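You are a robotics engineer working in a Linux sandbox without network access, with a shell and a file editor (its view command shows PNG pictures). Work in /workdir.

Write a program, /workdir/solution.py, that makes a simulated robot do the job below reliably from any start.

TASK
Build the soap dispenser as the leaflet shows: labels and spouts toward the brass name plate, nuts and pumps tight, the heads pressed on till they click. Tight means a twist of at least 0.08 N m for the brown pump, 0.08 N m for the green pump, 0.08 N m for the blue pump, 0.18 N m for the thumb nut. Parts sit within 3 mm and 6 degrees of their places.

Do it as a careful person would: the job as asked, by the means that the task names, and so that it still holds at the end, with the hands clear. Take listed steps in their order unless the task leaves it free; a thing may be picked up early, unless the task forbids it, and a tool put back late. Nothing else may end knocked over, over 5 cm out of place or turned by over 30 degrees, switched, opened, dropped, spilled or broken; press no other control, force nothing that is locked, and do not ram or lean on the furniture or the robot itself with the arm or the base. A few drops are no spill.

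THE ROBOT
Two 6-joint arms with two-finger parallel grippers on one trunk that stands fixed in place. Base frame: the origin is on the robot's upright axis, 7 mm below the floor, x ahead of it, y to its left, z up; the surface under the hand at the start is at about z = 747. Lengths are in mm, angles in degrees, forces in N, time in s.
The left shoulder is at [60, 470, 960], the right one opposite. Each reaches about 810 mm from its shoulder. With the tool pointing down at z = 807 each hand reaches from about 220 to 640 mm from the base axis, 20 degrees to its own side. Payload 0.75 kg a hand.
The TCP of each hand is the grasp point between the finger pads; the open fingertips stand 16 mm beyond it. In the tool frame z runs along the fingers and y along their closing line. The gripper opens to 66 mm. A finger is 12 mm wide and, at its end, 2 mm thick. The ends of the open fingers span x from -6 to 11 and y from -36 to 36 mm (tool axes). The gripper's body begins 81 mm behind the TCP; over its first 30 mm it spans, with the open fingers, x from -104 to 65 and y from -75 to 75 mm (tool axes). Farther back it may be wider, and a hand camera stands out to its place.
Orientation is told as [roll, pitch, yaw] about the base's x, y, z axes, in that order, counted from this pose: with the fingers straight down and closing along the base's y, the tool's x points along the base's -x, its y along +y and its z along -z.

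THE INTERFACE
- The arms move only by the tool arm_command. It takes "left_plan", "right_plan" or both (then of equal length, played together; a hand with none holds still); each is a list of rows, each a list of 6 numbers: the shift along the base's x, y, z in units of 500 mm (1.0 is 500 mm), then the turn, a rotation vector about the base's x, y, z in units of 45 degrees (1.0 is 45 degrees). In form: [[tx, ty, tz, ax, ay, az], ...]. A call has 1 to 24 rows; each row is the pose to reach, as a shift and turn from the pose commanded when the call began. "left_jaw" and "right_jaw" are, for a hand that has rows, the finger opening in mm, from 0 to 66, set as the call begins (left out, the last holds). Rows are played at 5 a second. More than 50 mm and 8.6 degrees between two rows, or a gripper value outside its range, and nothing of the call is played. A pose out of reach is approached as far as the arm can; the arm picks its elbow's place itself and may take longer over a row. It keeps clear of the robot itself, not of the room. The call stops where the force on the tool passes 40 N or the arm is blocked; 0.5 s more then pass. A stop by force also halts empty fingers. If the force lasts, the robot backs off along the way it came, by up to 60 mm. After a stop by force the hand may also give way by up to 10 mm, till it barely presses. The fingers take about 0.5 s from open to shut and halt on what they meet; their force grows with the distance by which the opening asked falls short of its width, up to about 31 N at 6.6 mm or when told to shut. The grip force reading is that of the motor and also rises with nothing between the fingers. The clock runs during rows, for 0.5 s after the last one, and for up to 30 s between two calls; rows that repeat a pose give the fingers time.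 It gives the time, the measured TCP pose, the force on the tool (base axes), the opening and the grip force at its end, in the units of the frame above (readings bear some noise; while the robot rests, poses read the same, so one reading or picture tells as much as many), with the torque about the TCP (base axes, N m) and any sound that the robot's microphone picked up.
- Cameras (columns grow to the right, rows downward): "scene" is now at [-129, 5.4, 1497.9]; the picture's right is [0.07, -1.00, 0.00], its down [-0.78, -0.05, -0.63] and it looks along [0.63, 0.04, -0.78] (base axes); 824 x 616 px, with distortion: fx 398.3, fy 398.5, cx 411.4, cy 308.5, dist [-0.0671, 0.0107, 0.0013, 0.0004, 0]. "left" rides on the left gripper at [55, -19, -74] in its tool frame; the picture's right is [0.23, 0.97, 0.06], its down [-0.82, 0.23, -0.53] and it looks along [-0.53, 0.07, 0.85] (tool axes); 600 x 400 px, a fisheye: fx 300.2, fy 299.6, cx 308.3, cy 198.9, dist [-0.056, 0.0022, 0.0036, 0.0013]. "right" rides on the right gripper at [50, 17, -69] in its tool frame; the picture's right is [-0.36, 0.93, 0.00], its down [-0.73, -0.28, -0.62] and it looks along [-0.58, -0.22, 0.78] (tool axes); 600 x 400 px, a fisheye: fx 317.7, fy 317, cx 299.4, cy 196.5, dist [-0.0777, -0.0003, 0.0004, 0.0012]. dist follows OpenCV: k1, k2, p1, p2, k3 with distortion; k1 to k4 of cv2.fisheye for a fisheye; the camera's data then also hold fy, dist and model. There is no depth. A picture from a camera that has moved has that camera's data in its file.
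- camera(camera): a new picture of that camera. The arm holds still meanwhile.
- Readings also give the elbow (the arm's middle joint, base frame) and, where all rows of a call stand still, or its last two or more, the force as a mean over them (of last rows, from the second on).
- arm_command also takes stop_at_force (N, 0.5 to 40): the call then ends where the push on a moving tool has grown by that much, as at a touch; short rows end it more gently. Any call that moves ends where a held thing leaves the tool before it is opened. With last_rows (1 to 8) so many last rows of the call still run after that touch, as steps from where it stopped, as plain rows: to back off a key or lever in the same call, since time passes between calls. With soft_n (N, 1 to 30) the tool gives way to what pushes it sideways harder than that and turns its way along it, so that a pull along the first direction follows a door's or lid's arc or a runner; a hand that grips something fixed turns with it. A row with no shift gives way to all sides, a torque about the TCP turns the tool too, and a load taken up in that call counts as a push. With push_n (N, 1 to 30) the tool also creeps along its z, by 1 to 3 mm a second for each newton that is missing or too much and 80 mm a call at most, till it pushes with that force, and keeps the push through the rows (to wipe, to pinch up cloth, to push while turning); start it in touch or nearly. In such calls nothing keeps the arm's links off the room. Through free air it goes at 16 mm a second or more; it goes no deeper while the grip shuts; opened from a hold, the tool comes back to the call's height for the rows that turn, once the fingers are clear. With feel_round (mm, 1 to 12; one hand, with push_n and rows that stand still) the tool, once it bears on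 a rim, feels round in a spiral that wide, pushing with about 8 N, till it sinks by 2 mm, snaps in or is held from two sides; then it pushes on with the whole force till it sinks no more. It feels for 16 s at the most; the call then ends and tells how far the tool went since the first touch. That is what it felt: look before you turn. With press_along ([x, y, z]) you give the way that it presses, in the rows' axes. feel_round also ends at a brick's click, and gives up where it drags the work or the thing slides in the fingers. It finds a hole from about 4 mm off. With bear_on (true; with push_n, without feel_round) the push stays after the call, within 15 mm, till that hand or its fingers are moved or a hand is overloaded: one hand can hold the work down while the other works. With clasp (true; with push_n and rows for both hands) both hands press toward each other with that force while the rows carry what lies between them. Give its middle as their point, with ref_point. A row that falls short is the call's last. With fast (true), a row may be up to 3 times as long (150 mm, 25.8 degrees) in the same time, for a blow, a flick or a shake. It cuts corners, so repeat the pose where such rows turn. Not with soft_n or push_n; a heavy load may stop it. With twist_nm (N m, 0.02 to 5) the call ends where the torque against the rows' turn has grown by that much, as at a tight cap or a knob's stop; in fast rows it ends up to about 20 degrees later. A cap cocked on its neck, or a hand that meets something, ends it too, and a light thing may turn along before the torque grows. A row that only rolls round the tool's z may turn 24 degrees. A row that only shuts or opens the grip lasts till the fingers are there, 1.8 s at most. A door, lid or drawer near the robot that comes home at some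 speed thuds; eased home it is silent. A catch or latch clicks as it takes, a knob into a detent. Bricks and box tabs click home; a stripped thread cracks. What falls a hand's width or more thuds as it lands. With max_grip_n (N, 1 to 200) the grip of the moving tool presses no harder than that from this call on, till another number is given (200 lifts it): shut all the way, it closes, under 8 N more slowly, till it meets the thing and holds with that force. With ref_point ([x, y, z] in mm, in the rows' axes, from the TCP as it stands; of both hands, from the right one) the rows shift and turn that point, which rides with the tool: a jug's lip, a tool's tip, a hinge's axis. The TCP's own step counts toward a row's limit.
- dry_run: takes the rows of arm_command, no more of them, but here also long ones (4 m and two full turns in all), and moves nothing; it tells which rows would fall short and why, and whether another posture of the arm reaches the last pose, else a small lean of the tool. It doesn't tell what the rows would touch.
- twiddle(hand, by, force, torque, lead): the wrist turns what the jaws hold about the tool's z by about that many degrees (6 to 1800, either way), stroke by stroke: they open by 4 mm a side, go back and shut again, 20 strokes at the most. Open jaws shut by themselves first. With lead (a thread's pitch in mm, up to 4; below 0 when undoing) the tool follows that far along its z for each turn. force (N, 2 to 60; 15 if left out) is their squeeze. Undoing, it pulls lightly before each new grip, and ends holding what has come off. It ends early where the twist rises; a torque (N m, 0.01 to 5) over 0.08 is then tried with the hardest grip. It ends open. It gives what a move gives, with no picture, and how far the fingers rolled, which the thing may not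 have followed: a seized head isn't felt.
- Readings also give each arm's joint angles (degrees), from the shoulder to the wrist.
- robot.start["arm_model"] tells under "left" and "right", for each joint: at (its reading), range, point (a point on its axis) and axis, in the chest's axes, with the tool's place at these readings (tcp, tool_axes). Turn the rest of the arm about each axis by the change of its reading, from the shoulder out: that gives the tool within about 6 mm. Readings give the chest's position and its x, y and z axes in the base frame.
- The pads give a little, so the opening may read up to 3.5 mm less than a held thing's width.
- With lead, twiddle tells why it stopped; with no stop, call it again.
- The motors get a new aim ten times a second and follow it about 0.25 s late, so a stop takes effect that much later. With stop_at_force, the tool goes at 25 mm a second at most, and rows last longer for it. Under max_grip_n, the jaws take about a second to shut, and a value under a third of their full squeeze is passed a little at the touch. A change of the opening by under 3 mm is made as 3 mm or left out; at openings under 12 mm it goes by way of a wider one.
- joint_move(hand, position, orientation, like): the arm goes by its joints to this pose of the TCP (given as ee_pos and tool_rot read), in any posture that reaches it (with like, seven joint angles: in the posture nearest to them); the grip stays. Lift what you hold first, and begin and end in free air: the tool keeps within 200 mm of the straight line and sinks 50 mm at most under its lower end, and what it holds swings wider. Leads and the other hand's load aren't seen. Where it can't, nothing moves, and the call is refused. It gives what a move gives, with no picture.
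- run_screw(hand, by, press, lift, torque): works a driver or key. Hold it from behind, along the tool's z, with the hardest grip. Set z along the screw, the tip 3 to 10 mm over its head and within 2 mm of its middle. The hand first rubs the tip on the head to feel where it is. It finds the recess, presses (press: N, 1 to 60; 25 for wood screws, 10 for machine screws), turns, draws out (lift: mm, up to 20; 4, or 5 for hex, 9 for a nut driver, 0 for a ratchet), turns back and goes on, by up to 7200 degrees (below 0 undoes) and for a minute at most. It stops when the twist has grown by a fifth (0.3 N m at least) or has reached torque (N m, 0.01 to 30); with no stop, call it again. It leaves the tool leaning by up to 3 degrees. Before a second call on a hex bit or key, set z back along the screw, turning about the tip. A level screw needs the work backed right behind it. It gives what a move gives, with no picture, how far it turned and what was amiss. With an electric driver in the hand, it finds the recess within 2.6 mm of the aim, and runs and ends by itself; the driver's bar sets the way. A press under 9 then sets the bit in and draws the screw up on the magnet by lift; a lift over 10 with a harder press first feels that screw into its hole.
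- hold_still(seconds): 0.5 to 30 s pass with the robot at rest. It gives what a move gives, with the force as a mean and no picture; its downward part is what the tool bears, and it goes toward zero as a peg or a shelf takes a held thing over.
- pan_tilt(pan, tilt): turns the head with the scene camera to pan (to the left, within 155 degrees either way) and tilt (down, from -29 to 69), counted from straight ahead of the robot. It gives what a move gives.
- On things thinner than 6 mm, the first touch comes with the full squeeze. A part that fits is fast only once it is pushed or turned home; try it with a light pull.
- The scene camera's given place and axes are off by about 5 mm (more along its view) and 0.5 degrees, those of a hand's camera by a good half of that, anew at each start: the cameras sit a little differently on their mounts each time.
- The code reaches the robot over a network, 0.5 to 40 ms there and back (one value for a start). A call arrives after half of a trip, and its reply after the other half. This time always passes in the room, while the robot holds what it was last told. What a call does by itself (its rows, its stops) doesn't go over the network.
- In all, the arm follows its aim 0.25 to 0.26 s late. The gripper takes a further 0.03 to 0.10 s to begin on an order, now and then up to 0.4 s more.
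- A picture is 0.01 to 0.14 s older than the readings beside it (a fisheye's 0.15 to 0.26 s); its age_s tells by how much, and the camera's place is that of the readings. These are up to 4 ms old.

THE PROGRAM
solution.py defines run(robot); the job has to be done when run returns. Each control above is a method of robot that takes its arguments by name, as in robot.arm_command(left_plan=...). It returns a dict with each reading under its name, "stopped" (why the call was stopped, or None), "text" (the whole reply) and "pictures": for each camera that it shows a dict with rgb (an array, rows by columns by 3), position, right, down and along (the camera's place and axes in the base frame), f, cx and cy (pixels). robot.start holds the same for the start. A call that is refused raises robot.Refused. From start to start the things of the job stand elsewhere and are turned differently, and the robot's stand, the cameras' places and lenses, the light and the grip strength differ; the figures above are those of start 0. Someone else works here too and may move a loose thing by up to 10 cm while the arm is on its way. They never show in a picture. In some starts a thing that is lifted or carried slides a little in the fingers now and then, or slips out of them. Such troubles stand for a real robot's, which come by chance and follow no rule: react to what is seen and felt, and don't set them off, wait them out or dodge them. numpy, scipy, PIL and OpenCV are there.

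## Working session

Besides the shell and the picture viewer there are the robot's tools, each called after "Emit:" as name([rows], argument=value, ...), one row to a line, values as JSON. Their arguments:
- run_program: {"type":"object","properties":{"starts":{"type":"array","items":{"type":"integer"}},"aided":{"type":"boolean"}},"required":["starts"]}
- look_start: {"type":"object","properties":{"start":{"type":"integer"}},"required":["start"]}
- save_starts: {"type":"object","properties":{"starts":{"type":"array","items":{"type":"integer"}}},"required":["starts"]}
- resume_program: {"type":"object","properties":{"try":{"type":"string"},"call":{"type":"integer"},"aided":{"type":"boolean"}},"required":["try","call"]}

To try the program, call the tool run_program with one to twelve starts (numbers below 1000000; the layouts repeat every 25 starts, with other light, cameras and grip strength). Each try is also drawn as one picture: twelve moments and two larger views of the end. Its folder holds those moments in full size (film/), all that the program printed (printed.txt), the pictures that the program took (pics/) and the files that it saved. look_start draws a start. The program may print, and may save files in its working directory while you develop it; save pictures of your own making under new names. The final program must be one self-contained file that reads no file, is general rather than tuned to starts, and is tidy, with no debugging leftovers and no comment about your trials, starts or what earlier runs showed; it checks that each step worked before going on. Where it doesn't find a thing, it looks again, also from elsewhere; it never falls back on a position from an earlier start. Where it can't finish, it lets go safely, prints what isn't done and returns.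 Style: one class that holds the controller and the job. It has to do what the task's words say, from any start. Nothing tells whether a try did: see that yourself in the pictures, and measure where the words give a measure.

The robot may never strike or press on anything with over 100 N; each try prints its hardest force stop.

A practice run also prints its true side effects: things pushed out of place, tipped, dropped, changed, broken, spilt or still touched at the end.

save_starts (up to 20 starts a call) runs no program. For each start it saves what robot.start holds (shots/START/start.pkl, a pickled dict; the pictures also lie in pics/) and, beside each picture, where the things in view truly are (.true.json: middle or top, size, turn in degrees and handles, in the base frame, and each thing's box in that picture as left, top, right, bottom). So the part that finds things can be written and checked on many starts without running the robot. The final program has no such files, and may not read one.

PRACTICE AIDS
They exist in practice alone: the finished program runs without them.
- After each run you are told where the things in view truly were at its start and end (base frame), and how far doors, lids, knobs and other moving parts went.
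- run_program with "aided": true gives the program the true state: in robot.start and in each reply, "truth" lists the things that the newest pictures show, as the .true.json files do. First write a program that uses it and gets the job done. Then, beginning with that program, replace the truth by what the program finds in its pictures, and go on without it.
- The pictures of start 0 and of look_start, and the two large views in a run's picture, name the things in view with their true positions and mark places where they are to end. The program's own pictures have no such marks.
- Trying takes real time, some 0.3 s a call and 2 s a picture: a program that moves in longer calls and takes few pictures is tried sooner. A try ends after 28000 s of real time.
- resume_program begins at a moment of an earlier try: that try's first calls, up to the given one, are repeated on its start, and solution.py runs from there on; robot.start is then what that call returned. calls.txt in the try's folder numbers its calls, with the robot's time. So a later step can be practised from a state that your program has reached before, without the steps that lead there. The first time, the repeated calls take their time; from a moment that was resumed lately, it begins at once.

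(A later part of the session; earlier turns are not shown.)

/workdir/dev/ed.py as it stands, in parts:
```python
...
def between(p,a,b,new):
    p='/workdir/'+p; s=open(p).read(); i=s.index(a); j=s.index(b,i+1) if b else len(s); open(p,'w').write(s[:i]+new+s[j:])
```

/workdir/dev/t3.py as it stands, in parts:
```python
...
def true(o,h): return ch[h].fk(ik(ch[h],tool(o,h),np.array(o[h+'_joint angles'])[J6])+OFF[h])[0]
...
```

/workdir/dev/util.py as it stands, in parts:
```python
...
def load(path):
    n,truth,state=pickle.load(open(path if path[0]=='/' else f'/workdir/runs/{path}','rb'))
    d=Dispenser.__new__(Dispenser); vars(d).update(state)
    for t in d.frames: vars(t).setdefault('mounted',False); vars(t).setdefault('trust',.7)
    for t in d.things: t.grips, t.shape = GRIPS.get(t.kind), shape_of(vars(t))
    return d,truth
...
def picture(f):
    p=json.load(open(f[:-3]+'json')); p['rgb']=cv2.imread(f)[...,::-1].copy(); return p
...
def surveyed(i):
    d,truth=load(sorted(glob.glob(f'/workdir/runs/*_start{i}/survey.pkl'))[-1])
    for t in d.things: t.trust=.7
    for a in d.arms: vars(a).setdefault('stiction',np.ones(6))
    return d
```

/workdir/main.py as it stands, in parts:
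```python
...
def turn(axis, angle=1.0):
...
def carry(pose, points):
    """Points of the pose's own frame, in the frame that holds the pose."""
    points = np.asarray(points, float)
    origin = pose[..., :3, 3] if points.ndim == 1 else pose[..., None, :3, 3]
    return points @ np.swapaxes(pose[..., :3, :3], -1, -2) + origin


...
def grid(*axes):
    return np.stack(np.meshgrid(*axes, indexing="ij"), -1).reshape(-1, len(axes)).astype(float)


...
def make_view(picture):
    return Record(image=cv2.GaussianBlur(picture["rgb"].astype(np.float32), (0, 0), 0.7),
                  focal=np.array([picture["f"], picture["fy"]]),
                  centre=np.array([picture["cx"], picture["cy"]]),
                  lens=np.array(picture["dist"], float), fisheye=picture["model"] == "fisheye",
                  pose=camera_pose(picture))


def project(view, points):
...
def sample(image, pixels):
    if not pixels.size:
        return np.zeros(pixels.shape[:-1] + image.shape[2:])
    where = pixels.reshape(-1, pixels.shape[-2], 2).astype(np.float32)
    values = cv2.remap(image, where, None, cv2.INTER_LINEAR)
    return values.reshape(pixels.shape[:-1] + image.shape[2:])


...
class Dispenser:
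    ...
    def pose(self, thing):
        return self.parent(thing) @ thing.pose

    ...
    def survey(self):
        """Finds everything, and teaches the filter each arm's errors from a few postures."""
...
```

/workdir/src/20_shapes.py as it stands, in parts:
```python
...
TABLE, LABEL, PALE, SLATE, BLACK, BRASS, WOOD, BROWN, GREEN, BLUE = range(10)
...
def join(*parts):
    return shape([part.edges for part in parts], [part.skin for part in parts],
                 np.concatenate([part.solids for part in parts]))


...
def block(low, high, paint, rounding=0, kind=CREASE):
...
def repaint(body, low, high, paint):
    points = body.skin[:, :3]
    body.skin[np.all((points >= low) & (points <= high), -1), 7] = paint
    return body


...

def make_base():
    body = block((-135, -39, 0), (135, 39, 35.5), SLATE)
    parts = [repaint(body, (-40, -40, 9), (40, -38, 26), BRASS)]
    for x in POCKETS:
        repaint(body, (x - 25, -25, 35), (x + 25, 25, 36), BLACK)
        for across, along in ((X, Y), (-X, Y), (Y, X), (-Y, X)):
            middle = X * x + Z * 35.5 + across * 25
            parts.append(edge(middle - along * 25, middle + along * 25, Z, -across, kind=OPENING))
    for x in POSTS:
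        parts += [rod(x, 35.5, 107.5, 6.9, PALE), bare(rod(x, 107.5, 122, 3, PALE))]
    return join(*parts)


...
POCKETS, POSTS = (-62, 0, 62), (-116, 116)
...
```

```bash
cd /workdir && for f in ex/e{5,6,7,8,9,10,11,12,13}.py ex/survey.py dev/t21.py dev/t22.py; do echo "#### $f"; cat $f; done
```

```text
#### ex/e5.py
def experiment(d):
    t=d.bar
    a,seat=hover(d,t,d.base.pose@shift(Z*107.5)@turn(Z,np.array([0,180.])),50); target=lambda:d.base.pose@seat
    d.save('bar_hover')
    for k in range(4):
        feed(d,a,t,target,26.5)
        z=lower(d,a,t,target,18); d.look(a)
        d.say('then',gap(d.pose(t),target()))
        if z<23:
            z=lower(d,a,t,target,8); d.look(a); d.say('then',gap(d.pose(t),target()),tr(d,'lock bar'))
            if z<12: break
        d.glide(a,shift(Z*25)@d.tool(a),4)
    lower(d,a,t,target,0)
    leave(d,a,t,seat,'lock bar'); d.save('bar')
    t=d.nuts[0]
    a,seat=hover(d,t,d.base.pose@shift((-116,0,113.5))@turn(Z,np.arange(0,360,30.)),50); target=lambda:d.base.pose@seat
    d.save('nut_hover')
    feed(d,a,t,target,8.5)
    lower(d,a,t,target,4); d.look(a); d.say('then',gap(d.pose(t),target()),tr(d,'thumb nut'))
    d.save('nut_on')
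#### ex/e6.py
def experiment(d):
    a=d.arms[0]; t=a.load; seat=shift((-116,0,113.5)); target=lambda:d.base.pose@seat
    d.say(a.joints,gap(d.pose(t),target()),d.tool(a)[:3,2].round(3).tolist()); state(d,a)
    h=6.8
    for k in range(12):
        q=a.joints[5]
        st=d.roll(a,160,pitch=1,twist_nm=0.2); h-=(a.joints[5]-q)/360
        d.say('fwd',st,a.joints,gap(d.tool(a),upright(d,a,target(),h+8)),twist(d,a),d.opening(a),d.reading['left_force'])
        if st and h<2: break
        d.jaw(a,38)
        if k==0:
            a.load=None; d.assume(t,target()@shift(Z*h),(.3,.3,1,.3,.3,1),under=d.base); t.seat=seat
        d.roll(a,-160)
        d.loosen(t,(0,0,1,0,0,0))
        d.look(a); d.say('  h',h,gap(d.pose(t),target()),tr(d,'thumb nut')[:1],tr(d,'dispenser base'))
        d.say('  back',gap(d.tool(a),upright(d,a,target(),h+8)),twist(d,a))
        d.settle(a,upright(d,a,target(),h+8),1,3)
        d.jaw(a,0,max_grip_n=14)
        d.say('  shut',gap(d.tool(a),upright(d,a,target(),h+8)),twist(d,a),d.opening(a))
        if abs(d.opening(a)-25)>3: return
        if h<2: d.save('nut_near%d'%k)
    d.save('nut_tight')
#### ex/e7.py
def experiment(d):
    a=d.arms[0]; t=d.nuts[0]; seat=shift((-116,0,113.5)); target=lambda:d.base.pose@seat
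    def rep(w): d.say(w,round(a.joints[5],1),'lag',round(a.lag[5],1),'tw',int(1000*twist(d,a)),(invert(d.tool(a))@t.pose)[:3,3],d.opening(a),d.reading['left_force'],tr(d,'thumb nut')[:1],tr(d,'dispenser base')[0][0])
    d.jaw(a,38,max_grip_n=200); d.look(a)
    d.settle(a,upright(d,a,t.pose,6.5)@shift(-3.5*X),1,3); rep('set')
    d.jaw(a,0); rep('grip')
    d.roll(a,-70,pad=3.5); rep('run')
    for q in range(-62,60,7):
        st=d.roll(a,q,pace=3,pad=3.5); rep('step')
        if st or d.opening(a)<20: break
#### ex/e8.py
def experiment(d):
    a=d.arms[0]; t=d.nuts[0]
    def rep(w): d.say(w,round(a.joints[5],1),'lag',round(a.lag[5],1),'tw',int(1000*twist(d,a)),(invert(d.tool(a))@t.pose)[:3,3],d.opening(a),tr(d,'thumb nut')[:1],tr(d,'dispenser base')[0][0])
    d.jaw(a,0,max_grip_n=200); rep('grip')
    st=d.roll(a,160,14,1,twist_nm=0.1); rep('run')
    for k in range(8):
        d.roll(a,a.joints[5]+a.lag[5]+1.5,2); rep('step')
        if -twist(d,a)>.25: break
    d.jaw(a,38); rep('open')
    d.glide(a,shift(Z*50)@d.tool(a),10); d.look(a)
    t=d.pumps[2]
    a,seat=hover(d,t,d.base.pose@shift((62,0,120))@turn(Z,np.arange(0,360,15.)),135)
    d.save('pump_hover')
    d.say(gap(t.pose,invert(a.grip.pose)),slant(-d.tool(a)[:3,2]),tr(d,'blue pump'))
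    b=d.bottles[2]
    target=lambda: shift(carry(b.pose,Z*108)-carry(d.base.pose,seat[:3,3]))@d.base.pose@seat
    feed(d,a,t,target,111.5,tip=-97.5,tol=2.5); d.say(tr(d,'blue pump'))
    d.glide(a,d.holding(a,shift(Z*70)@target()),8); d.look(a)
    feed(d,a,t,target,28,tol=1.2); d.say(tr(d,'blue pump'))
    d.save('pump_in')
    for h in (18,14,11,8,5):
        lower(d,a,t,target,h); d.look(a); d.say('then',gap(d.pose(t),target()),tr(d,'blue pump'),tr(d,'blue bottle'))
        if d.reading[a.name+'_force'][2]>12: break
    d.save('pump_on')
#### ex/e9.py
def experiment(d):
    i=0; nm='brown'
    t=d.pumps[i]
    a,seat=hover(d,t,d.base.pose@shift((POCKETS[i],0,120))@turn(Z,np.arange(0,360,15.)),135)
    d.save('pump_hover')
    d.say(gap(t.pose,invert(a.grip.pose)),slant(-d.tool(a)[:3,2]),tr(d,nm+' pump'))
    b=d.bottles[i]
    target=lambda: shift(carry(b.pose,Z*108)-carry(d.base.pose,seat[:3,3]))@d.base.pose@seat
    feed(d,a,t,target,111.5,tip=-97.5,tol=2.5); d.say(tr(d,nm+' pump'))
    d.glide(a,d.holding(a,shift(Z*70)@target()),8); d.look(a)
    feed(d,a,t,target,28,tol=1.2); d.say(tr(d,nm+' pump'))
    d.save('pump_in')
    for h in (18,14,11,8,5):
        lower(d,a,t,target,h); d.look(a); d.say('then',gap(d.pose(t),target()),tr(d,nm+' pump'),tr(d,nm+' bottle'))
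        if d.reading[a.name+'_force'][2]>12: break
    d.save('pump_on')
#### ex/e10.py
def experiment(d):
    i=0; nm='brown'; a=d.arms[1]
    t=d.pumps[i]; b=d.bottles[i]
    seat=shift((POCKETS[i],0,120))@turn(Z,heading((invert(d.base.pose)@d.pose(t))[:3,0]))
    target=lambda: shift(carry(b.pose,Z*108)-carry(d.base.pose,seat[:3,3]))@d.base.pose@seat
    feed(d,a,t,target,112,tip=-98,tol=2.5); d.say(tr(d,nm+' pump'),tr(d,nm+' bottle'))
    d.glide(a,d.holding(a,shift(Z*70)@target()),8); d.look(a)
    feed(d,a,t,target,28,tol=1.2); d.say(tr(d,nm+' pump'),tr(d,nm+' bottle'),gap(t.pose,invert(a.grip.pose)))
    for h in (19,13):
        lower(d,a,t,target,h); d.look(a); d.say('then',gap(d.pose(t),target()),tr(d,nm+' pump'),tr(d,nm+' bottle'))
    T=d.tool(a)
    d.release(a,target()@shift(Z*12),(1,1,1,2,2,.1),d.base); d.look(a); d.say('released',gap(d.pose(t),target()),tr(d,nm+' pump'),tr(d,nm+' bottle'))
    d.glide(a,T@shift(-60*Z)); d.look(a);d.say('released',gap(d.pose(t),target()),tr(d,nm+' pump'),tr(d,nm+' bottle'))
    a=d.arms[0]
    G=target()@shift(Z*(12+9+11+50))@turn(Z,np.arange(0,360,5.))@DOWN; Q=d.solve(a,G); k=abs(Q[:,5]+160).argmin()
    d.travel(a,Q[k],48); d.look(a)
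    h=12
    d.settle(a,upright(d,a,target(),h+9+20),1.5,8); d.look(a); d.save('pump_rest')
    for k in range(9):
        d.settle(a,upright(d,a,target(),h+9),1,3)
        d.jaw(a,0)
        d.say('  shut',gap(d.tool(a),upright(d,a,target(),h+9)),twist(d,a),d.opening(a))
        if abs(d.opening(a)-31)>3: return
        q=a.joints[5]
        st=d.roll(a,160,14,pitch=3,twist_nm=0.08)
        d.say('fwd',st,a.joints[5],gap(d.tool(a),upright(d,a,target(),h+9)),int(1000*twist(d,a)),d.opening(a),d.reading['left_force'])
        if st and h<5: break
        d.jaw(a,46)
        d.roll(a,-160)
        d.loosen(t,(.3,.3,3,1,1,0))
        d.look(a); h=gap(d.pose(t),target())[2]; d.say('  h',gap(d.pose(t),target()),tr(d,nm+' pump'),tr(d,nm+' bottle'),tr(d,'dispenser base'))
    d.save('pump_snug')
#### ex/e11.py
def experiment(d):
    a=d.arms[0]; t=d.pumps[0]
    def rep(w): d.say(w,round(a.joints[5],1),'lag',str(round(a.lag[5],2)),'tw',int(1000*twist(d,a)),d.opening(a),tr(d,'brown pump'),tr(d,'brown bottle'),tr(d,'dispenser base'))
    for k in range(30):
        d.roll(a,a.joints[5]+a.lag[5]+2,2.1); rep('step')
        if k%6==5:
            for j in range(2): d.stay(a,6); rep('   stay')
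            d.call('hold_still',seconds=2); rep('   hold'); extra(d)
    d.jaw(a,46); rep('open')
    for k in range(5):
        d.roll(a,a.joints[5]+a.lag[5]+2,2.1); rep('free')
    for k in range(5):
        d.roll(a,a.joints[5]+a.lag[5]-2,2.1); rep('back')
#### ex/e12.py
def experiment(d):
    a=d.arms[0]; p=d.pumps[0]; t=d.heads[0]; nm='brown pump head'
    d.jaw(a,46); d.glide(a,shift(Z*60)@d.tool(a),10); d.loosen(p,(.3,.3,2,1,1,0)); d.look(a)
    a,seat=hover(d,t,d.base.pose@shift((-62,0,147))[None],60)
    target=lambda: shift(carry(p.pose,Z*25)-carry(d.base.pose,seat[:3,3]))@d.base.pose@seat
    d.say(gap(target(),d.base.pose@seat)); d.save('head_hover')
    feed(d,a,t,target,10.7,tol=.6); d.say(tr(d,nm),tr(d,'brown pump'),gap(t.pose,invert(a.grip.pose)))
    lower(d,a,t,target,8); d.look(a); d.say('then',gap(d.pose(t),target()),tr(d,nm),tr(d,'brown pump'))
    d.save('head_on')
    for F in (5,10,15,20,25,30,35):
        q=d.line(a,d.holding(a,shift(Z*gap(d.pose(t),target())[2])@target()))
        d.play(a,[q[-1]]*3,force=-Z*F); d.look(a); d.say('F',F,d.reading[a.name+'_force'],gap(d.pose(t),target()),tr(d,nm),tr(d,'brown pump')); extra(d)
    d.play(a,[a.joints]*2,force=0*Z); state(d,a)
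    d.release(a,d.pose(t),(1,1,1,1,1,2),d.base); d.glide(a,shift(Z*30)@d.tool(a),10); d.look(a); d.say('then',gap(d.pose(t),target()),tr(d,nm),tr(d,'brown pump'))
#### ex/e13.py
def experiment(d):
    t=d.stand; home=t.pose
    for G in (t.grips[26:],t.grips[:26]):
        m=d.plan(t,home[None],G); a=m.arm; d.say(m.cost,m.grip.width,m.grip.pose[:3,3],slant(-m.grip.pose[:3,2]))
        d.pick(t,m); state(d,a); d.look(a); d.say(tr(d,'pump stand'),gap(t.pose,invert(m.grip.pose)))
        d.put_down(t,m); d.say(tr(d,'pump stand'))
    t=d.pumps[1]
    for w,z in ((4,-88),(8,32)):
        G=[g for g in t.grips if g.width==w and abs(carry(g.pose,[3.5,0,11])[2]-z)<1]
        m=d.plan(t,(shift((-25,0,0))@t.pose)[None],G); a=m.arm; d.say(m.cost,m.grip.width,m.grip.pose[:3,3],slant(-m.grip.pose[:3,2]))
        d.pick(t,m); state(d,a); d.look(a); d.say(tr(d,'green pump'),gap(t.pose,invert(m.grip.pose)))
        d.put_down(t,m); d.say(tr(d,'green pump'))
#### ex/survey.py
def experiment(d):
    d.survey(); d.report()
    for t in d.things:
        try: d.find(t)
        except LookupError as e: print(e)
    for t in [d.base]+d.bottles: d.read_mark(t); d.say('  mark',t.name,t.votes)
    d.report(); d.say('trust',[int(100*t.trust) for t in d.things]); d.save('survey')
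#### dev/t21.py
from util import *
ims=[]
for i in range(25):
    d=surveyed(i); b=d.base
    fixed=np.concatenate([d.fixtures,placed(BAR_REST,d.bar.pose)]+[placed(t.shape.solids,t.pose) for t in (d.stand,d.leaflet,d.bar)])
    S=grid(range(-260,261,10),range(-260,261,10),[0]); P=shift(S)@b.pose
    axes=np.array([shift((x,0,z))@DOWN for x,z in[(-116,135),(116,135),(-62,170),(0,170),(62,170)]])
    hr=[]
    for a in d.arms:
        q=d.solve(a,P[:,None]@axes); q[...,5]=0; q2=d.solve(a,shift(Z*40)@P[:,None]@axes); q2[...,5]=0; hr.append(np.minimum(headroom(q),headroom(q2)))
    ok=np.max(hr,0).min(-1)>12
    out=hull(b,ROOM)[:,:3]; res=[]
    for s in S[ok]:
        pts=carry(shift(np.linspace(0*s,s,8))@b.pose,out); c=clearance(fixed,pts).min(-1)
        if c.min()<min(10,c[0]-1) or c[-1]<15: continue
        sweep=np.concatenate([placed(b.shape.solids[:1],shift(x)@b.pose) for x in np.linspace(0*s,s,8)])
        n=[short(t) for t in d.things if t.grips and t is not d.bar and clearance(sweep,hull(t,t.pose)[:,:3]).min()<min(15,clearance(sweep[:1],hull(t,t.pose)[:,:3]).min()-1)]
        res.append((length(s)+60*len(n),s[:2],n))
    res.sort(key=lambda r:r[0]); print(i,b.pose[:2,3].round(),round(heading(b.pose[:3,0])),'min',length(S[ok]).min().round(),res[0][1:] if res else None)
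    topmap(d,'/tmp/m.png',carry(shift([*res[0][1],0])@b.pose,b.shape.edges[:,:3]) if res else (),S=.33); im=cv2.imread('/tmp/m.png')[20:260,20:470]; cv2.putText(im,str(i),(5,20),0,.7,(0,0,255),2); ims.append(im)
ims=ims[1:]
cv2.imwrite('/workdir/v/a.png',np.vstack([np.hstack(ims[k:k+4]) for k in range(0,24,4)]))
#### dev/t22.py
from util import *
print({k:len(v) for k,v in GRIPS.items()})
for i in range(25):
    d=surveyed(i); parts=[t for t in d.things if t.grips and t is not d.base]; out=[]
    for t in parts:
      for gone in ([],[d.base],[d.stand],[d.base,d.stand]):
        for u in parts: u.found=u is t
        for u in (d.base,d.stand): u.found=not any(u is g for g in gone)
        best=None; poses=np.array([g.pose for g in t.grips])
        for a in d.arms:
            e=d.effort(a,t.pose@poses)+[g.cost for g in t.grips]
            for k in np.argsort(e):
                if not np.isfinite(e[k]) or (best and e[k]>best[0]): break
                w=d.way(a,t,t.pose,t.grips[k])
                if w and (not best or e[k]+w.risk<best[0]): best=(round(e[k]+w.risk,1),round(w.risk,1),round(slant(-(t.pose@poses[k])[:3,2])),t.grips[k].width)
        if best: break
      if not best or gone or best[0]>3: out.append((short(t),[short(g) for g in gone],t.pose[:2,3].round().tolist(),best and tuple(map(float,best))))
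    print(i,out)
```

View /workdir/start0/pics/000_scene.png

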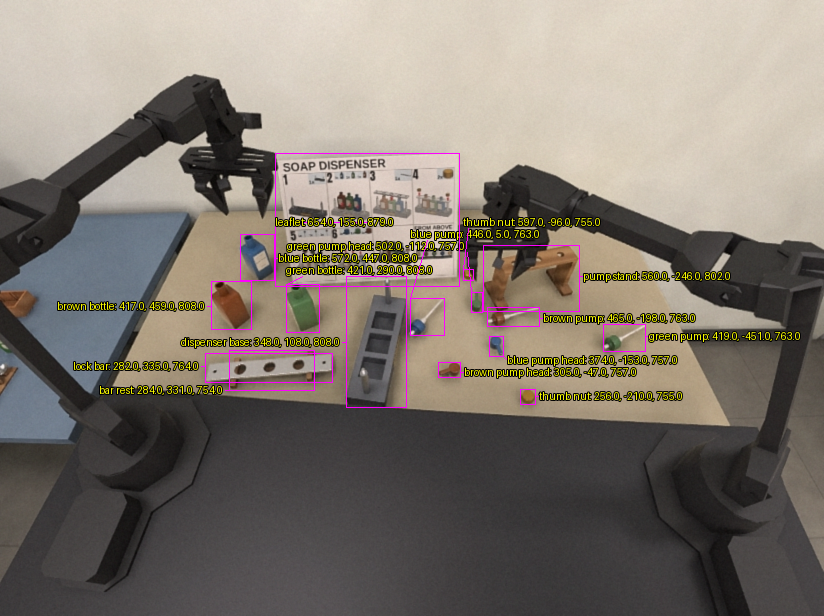

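```bash
cd /workdir && cat > dev/t24.py <<'E'
from util import *
ims=[]
for i in range(25):
    d=surveyed(i); run=os.path.basename(os.path.dirname(sorted(glob.glob(f'/workdir/runs/*_start{i}/survey.pkl'))[-1]))
    pics=sorted(glob.glob(f'/workdir/runs/{run}/pics/*scene.png'))
    v=make_view(picture(pics[1])); v.pose=v.pose@d.scene.pose
    g=grid(np.arange(303,0,-1.4),np.arange(-210,210,1.4)); pts=carry(d.leaflet.pose@turn(X,-29.2),np.c_[g[:,1],0*g[:,0],g[:,0]])
    im=sample(picture(pics[1])['rgb'],project(v,pts).reshape(217,300,2))[...,::-1].copy(); cv2.putText(im,str(i),(260,20),0,.6,(0,0,255),2); ims.append(im)
cv2.imwrite('/workdir/v/a.png',np.vstack([np.hstack(ims[k:k+5]) for k in range(0,25,5)]))
E
python dev/t24.py
```

```text
(no output)
```

View /workdir/v/a.png

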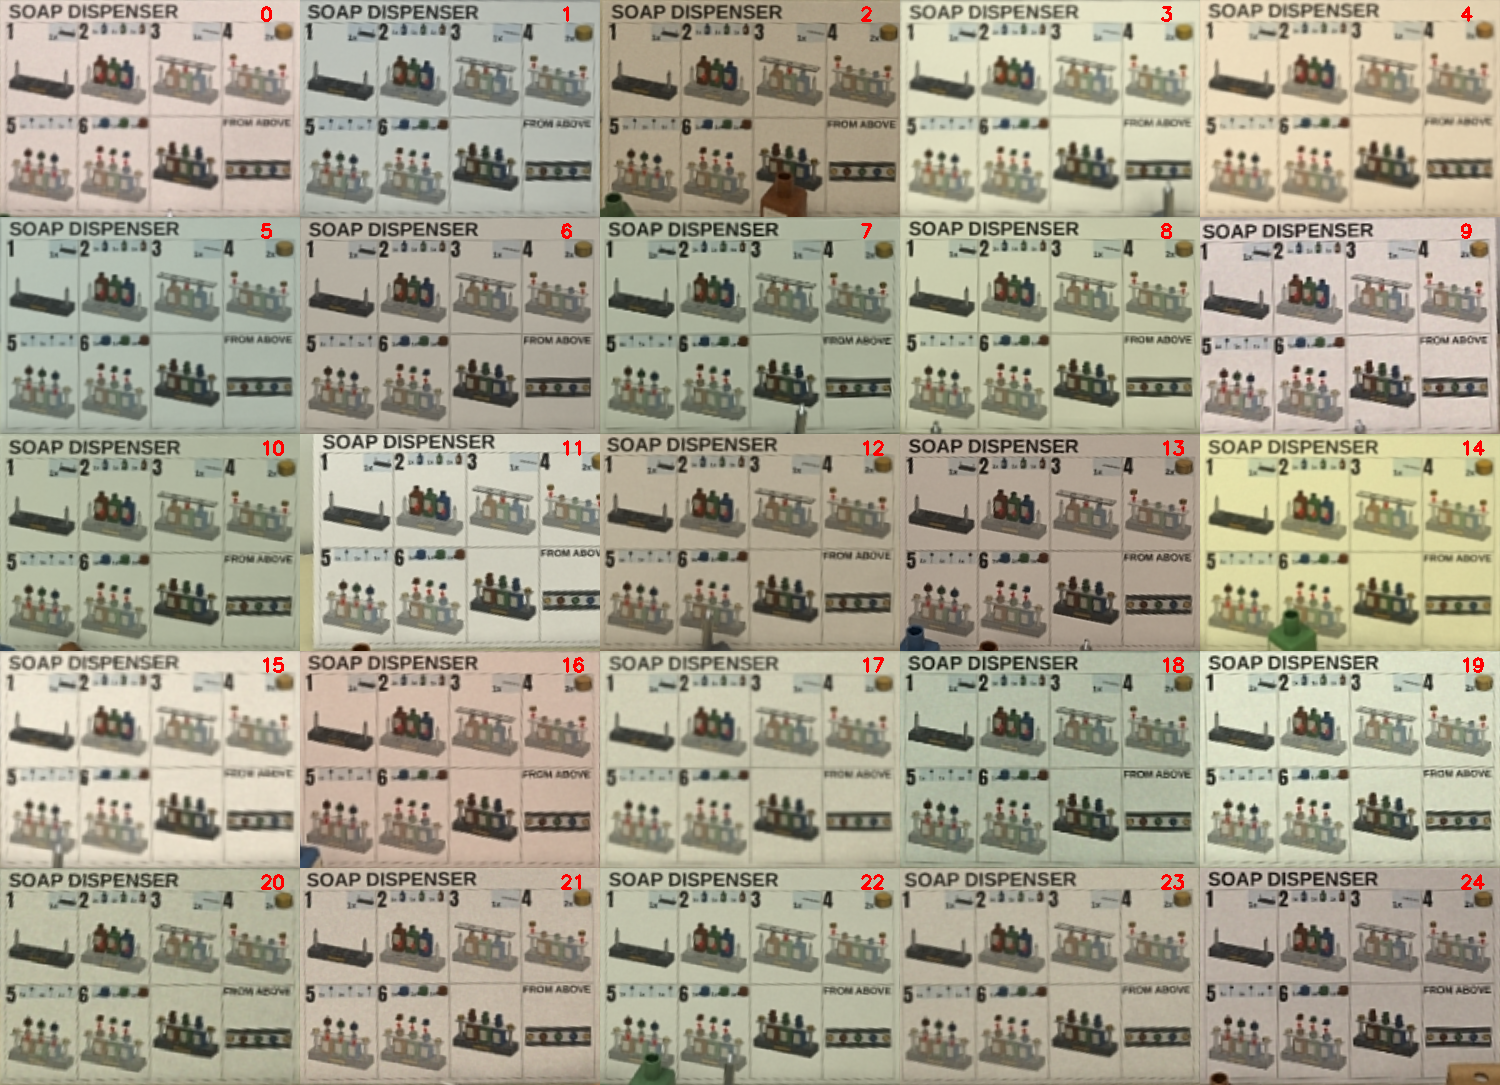

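```bash
cd /workdir && cp -r src /tmp/src_ctx4 && ./e <<'E'
p='src/20_shapes.py'
between(p,'def make_base():','    for x in POCKETS:\n        repaint(body, (x - 25','''def make_base():
    body = block((-135, -39, 0), (135, 39, 35.5), SLATE)
    walls = [((-135, -39, 0), (135, 39, 12))]
    walls += [((-135, y, 0), (135, y + 14, 35.5)) for y in (-39, 25)]
    walls += [((x, -39, 0), (x + size, 39, 35.5))
              for x, size in ((-135, 48), (-37, 12), (25, 12), (87, 48))]
    body.solids = join(*[block(*wall, SLATE) for wall in walls]).solids
    parts = [repaint(body, (-40, -40, 9), (40, -38, 26), BRASS)]
''')
E
cat dev/ed.py; sed -n '/^def make_base/,/^def make_bottle/p' src/20_shapes.py; python - <<'E'
import json
for i in (0,3,10):
    for t in json.load(open(f'/workdir/shots/{i}/pics/000_scene.true.json'))['things']:
        if 'bar' in t['name']: print(t)
E
```

```text
def sub(p,a,b):
    p='/workdir/'+p; s=open(p).read(); assert s.count(a)==1,(p,a,s.count(a)); open(p,'w').write(s.replace(a,b))
def between(p,a,b,new):
    p='/workdir/'+p; s=open(p).read(); i=s.index(a); j=s.index(b,i+1) if b else len(s); open(p,'w').write(s[:i]+new+s[j:])
def make_base():
    body = block((-135, -39, 0), (135, 39, 35.5), SLATE)
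    walls = [((-135, -39, 0), (135, 39, 12))]
    walls += [((-135, y, 0), (135, y + 14, 35.5)) for y in (-39, 25)]
    walls += [((x, -39, 0), (x + size, 39, 35.5))
              for x, size in ((-135, 48), (-37, 12), (25, 12), (87, 48))]
    body.solids = join(*[block(*wall, SLATE) for wall in walls]).solids
    parts = [repaint(body, (-40, -40, 9), (40, -38, 26), BRASS)]
    for x in POCKETS:
        repaint(body, (x - 25, -25, 35), (x + 25, 25, 36), BLACK)
        for across, along in ((X, Y), (-X, Y), (Y, X), (-Y, X)):
            middle = X * x + Z * 35.5 + across * 25
            parts.append(edge(middle - along * 25, middle + along * 25, Z, -across, kind=OPENING))
    for x in POSTS:
        parts += [rod(x, 35.5, 107.5, 6.9, PALE), bare(rod(x, 107.5, 122, 3, PALE))]
    return join(*parts)


def make_bottle(paint):
{'name': 'lock bar', 'centre': [282.0, 335.0, 764.0], 'size': [264.0, 40.0, 6.0], 'yaw': 100.0, 'tilt': 0, 'foot_top_z': [761.0, 767.0], 'box': [205, 353, 332, 382]}
{'name': 'bar rest', 'centre': [284.0, 331.0, 754.0], 'size': [172.0, 70.0, 14.0], 'yaw': -79.0, 'tilt': 0, 'foot_top_z': [747.0, 761.0], 'box': [229, 350, 314, 390]}
{'name': 'lock bar', 'centre': [281.0, 422.0, 748.0], 'size': [264.0, 40.0, 6.0], 'yaw': 86.0, 'tilt': 0, 'foot_top_z': [745.0, 751.0], 'box': [164, 336, 287, 368]}
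{'name': 'bar rest', 'centre': [283.0, 416.0, 738.0], 'size': [172.0, 70.0, 14.0], 'yaw': -87.0, 'tilt': 0, 'foot_top_z': [731.0, 745.0], 'box': [184, 337, 272, 370]}
{'name': 'lock bar', 'centre': [237.0, 299.0, 754.0], 'size': [264.0, 40.0, 6.0], 'yaw': -79.0, 'tilt': 0, 'foot_top_z': [751.0, 757.0], 'box': [240, 284, 369, 303]}
```

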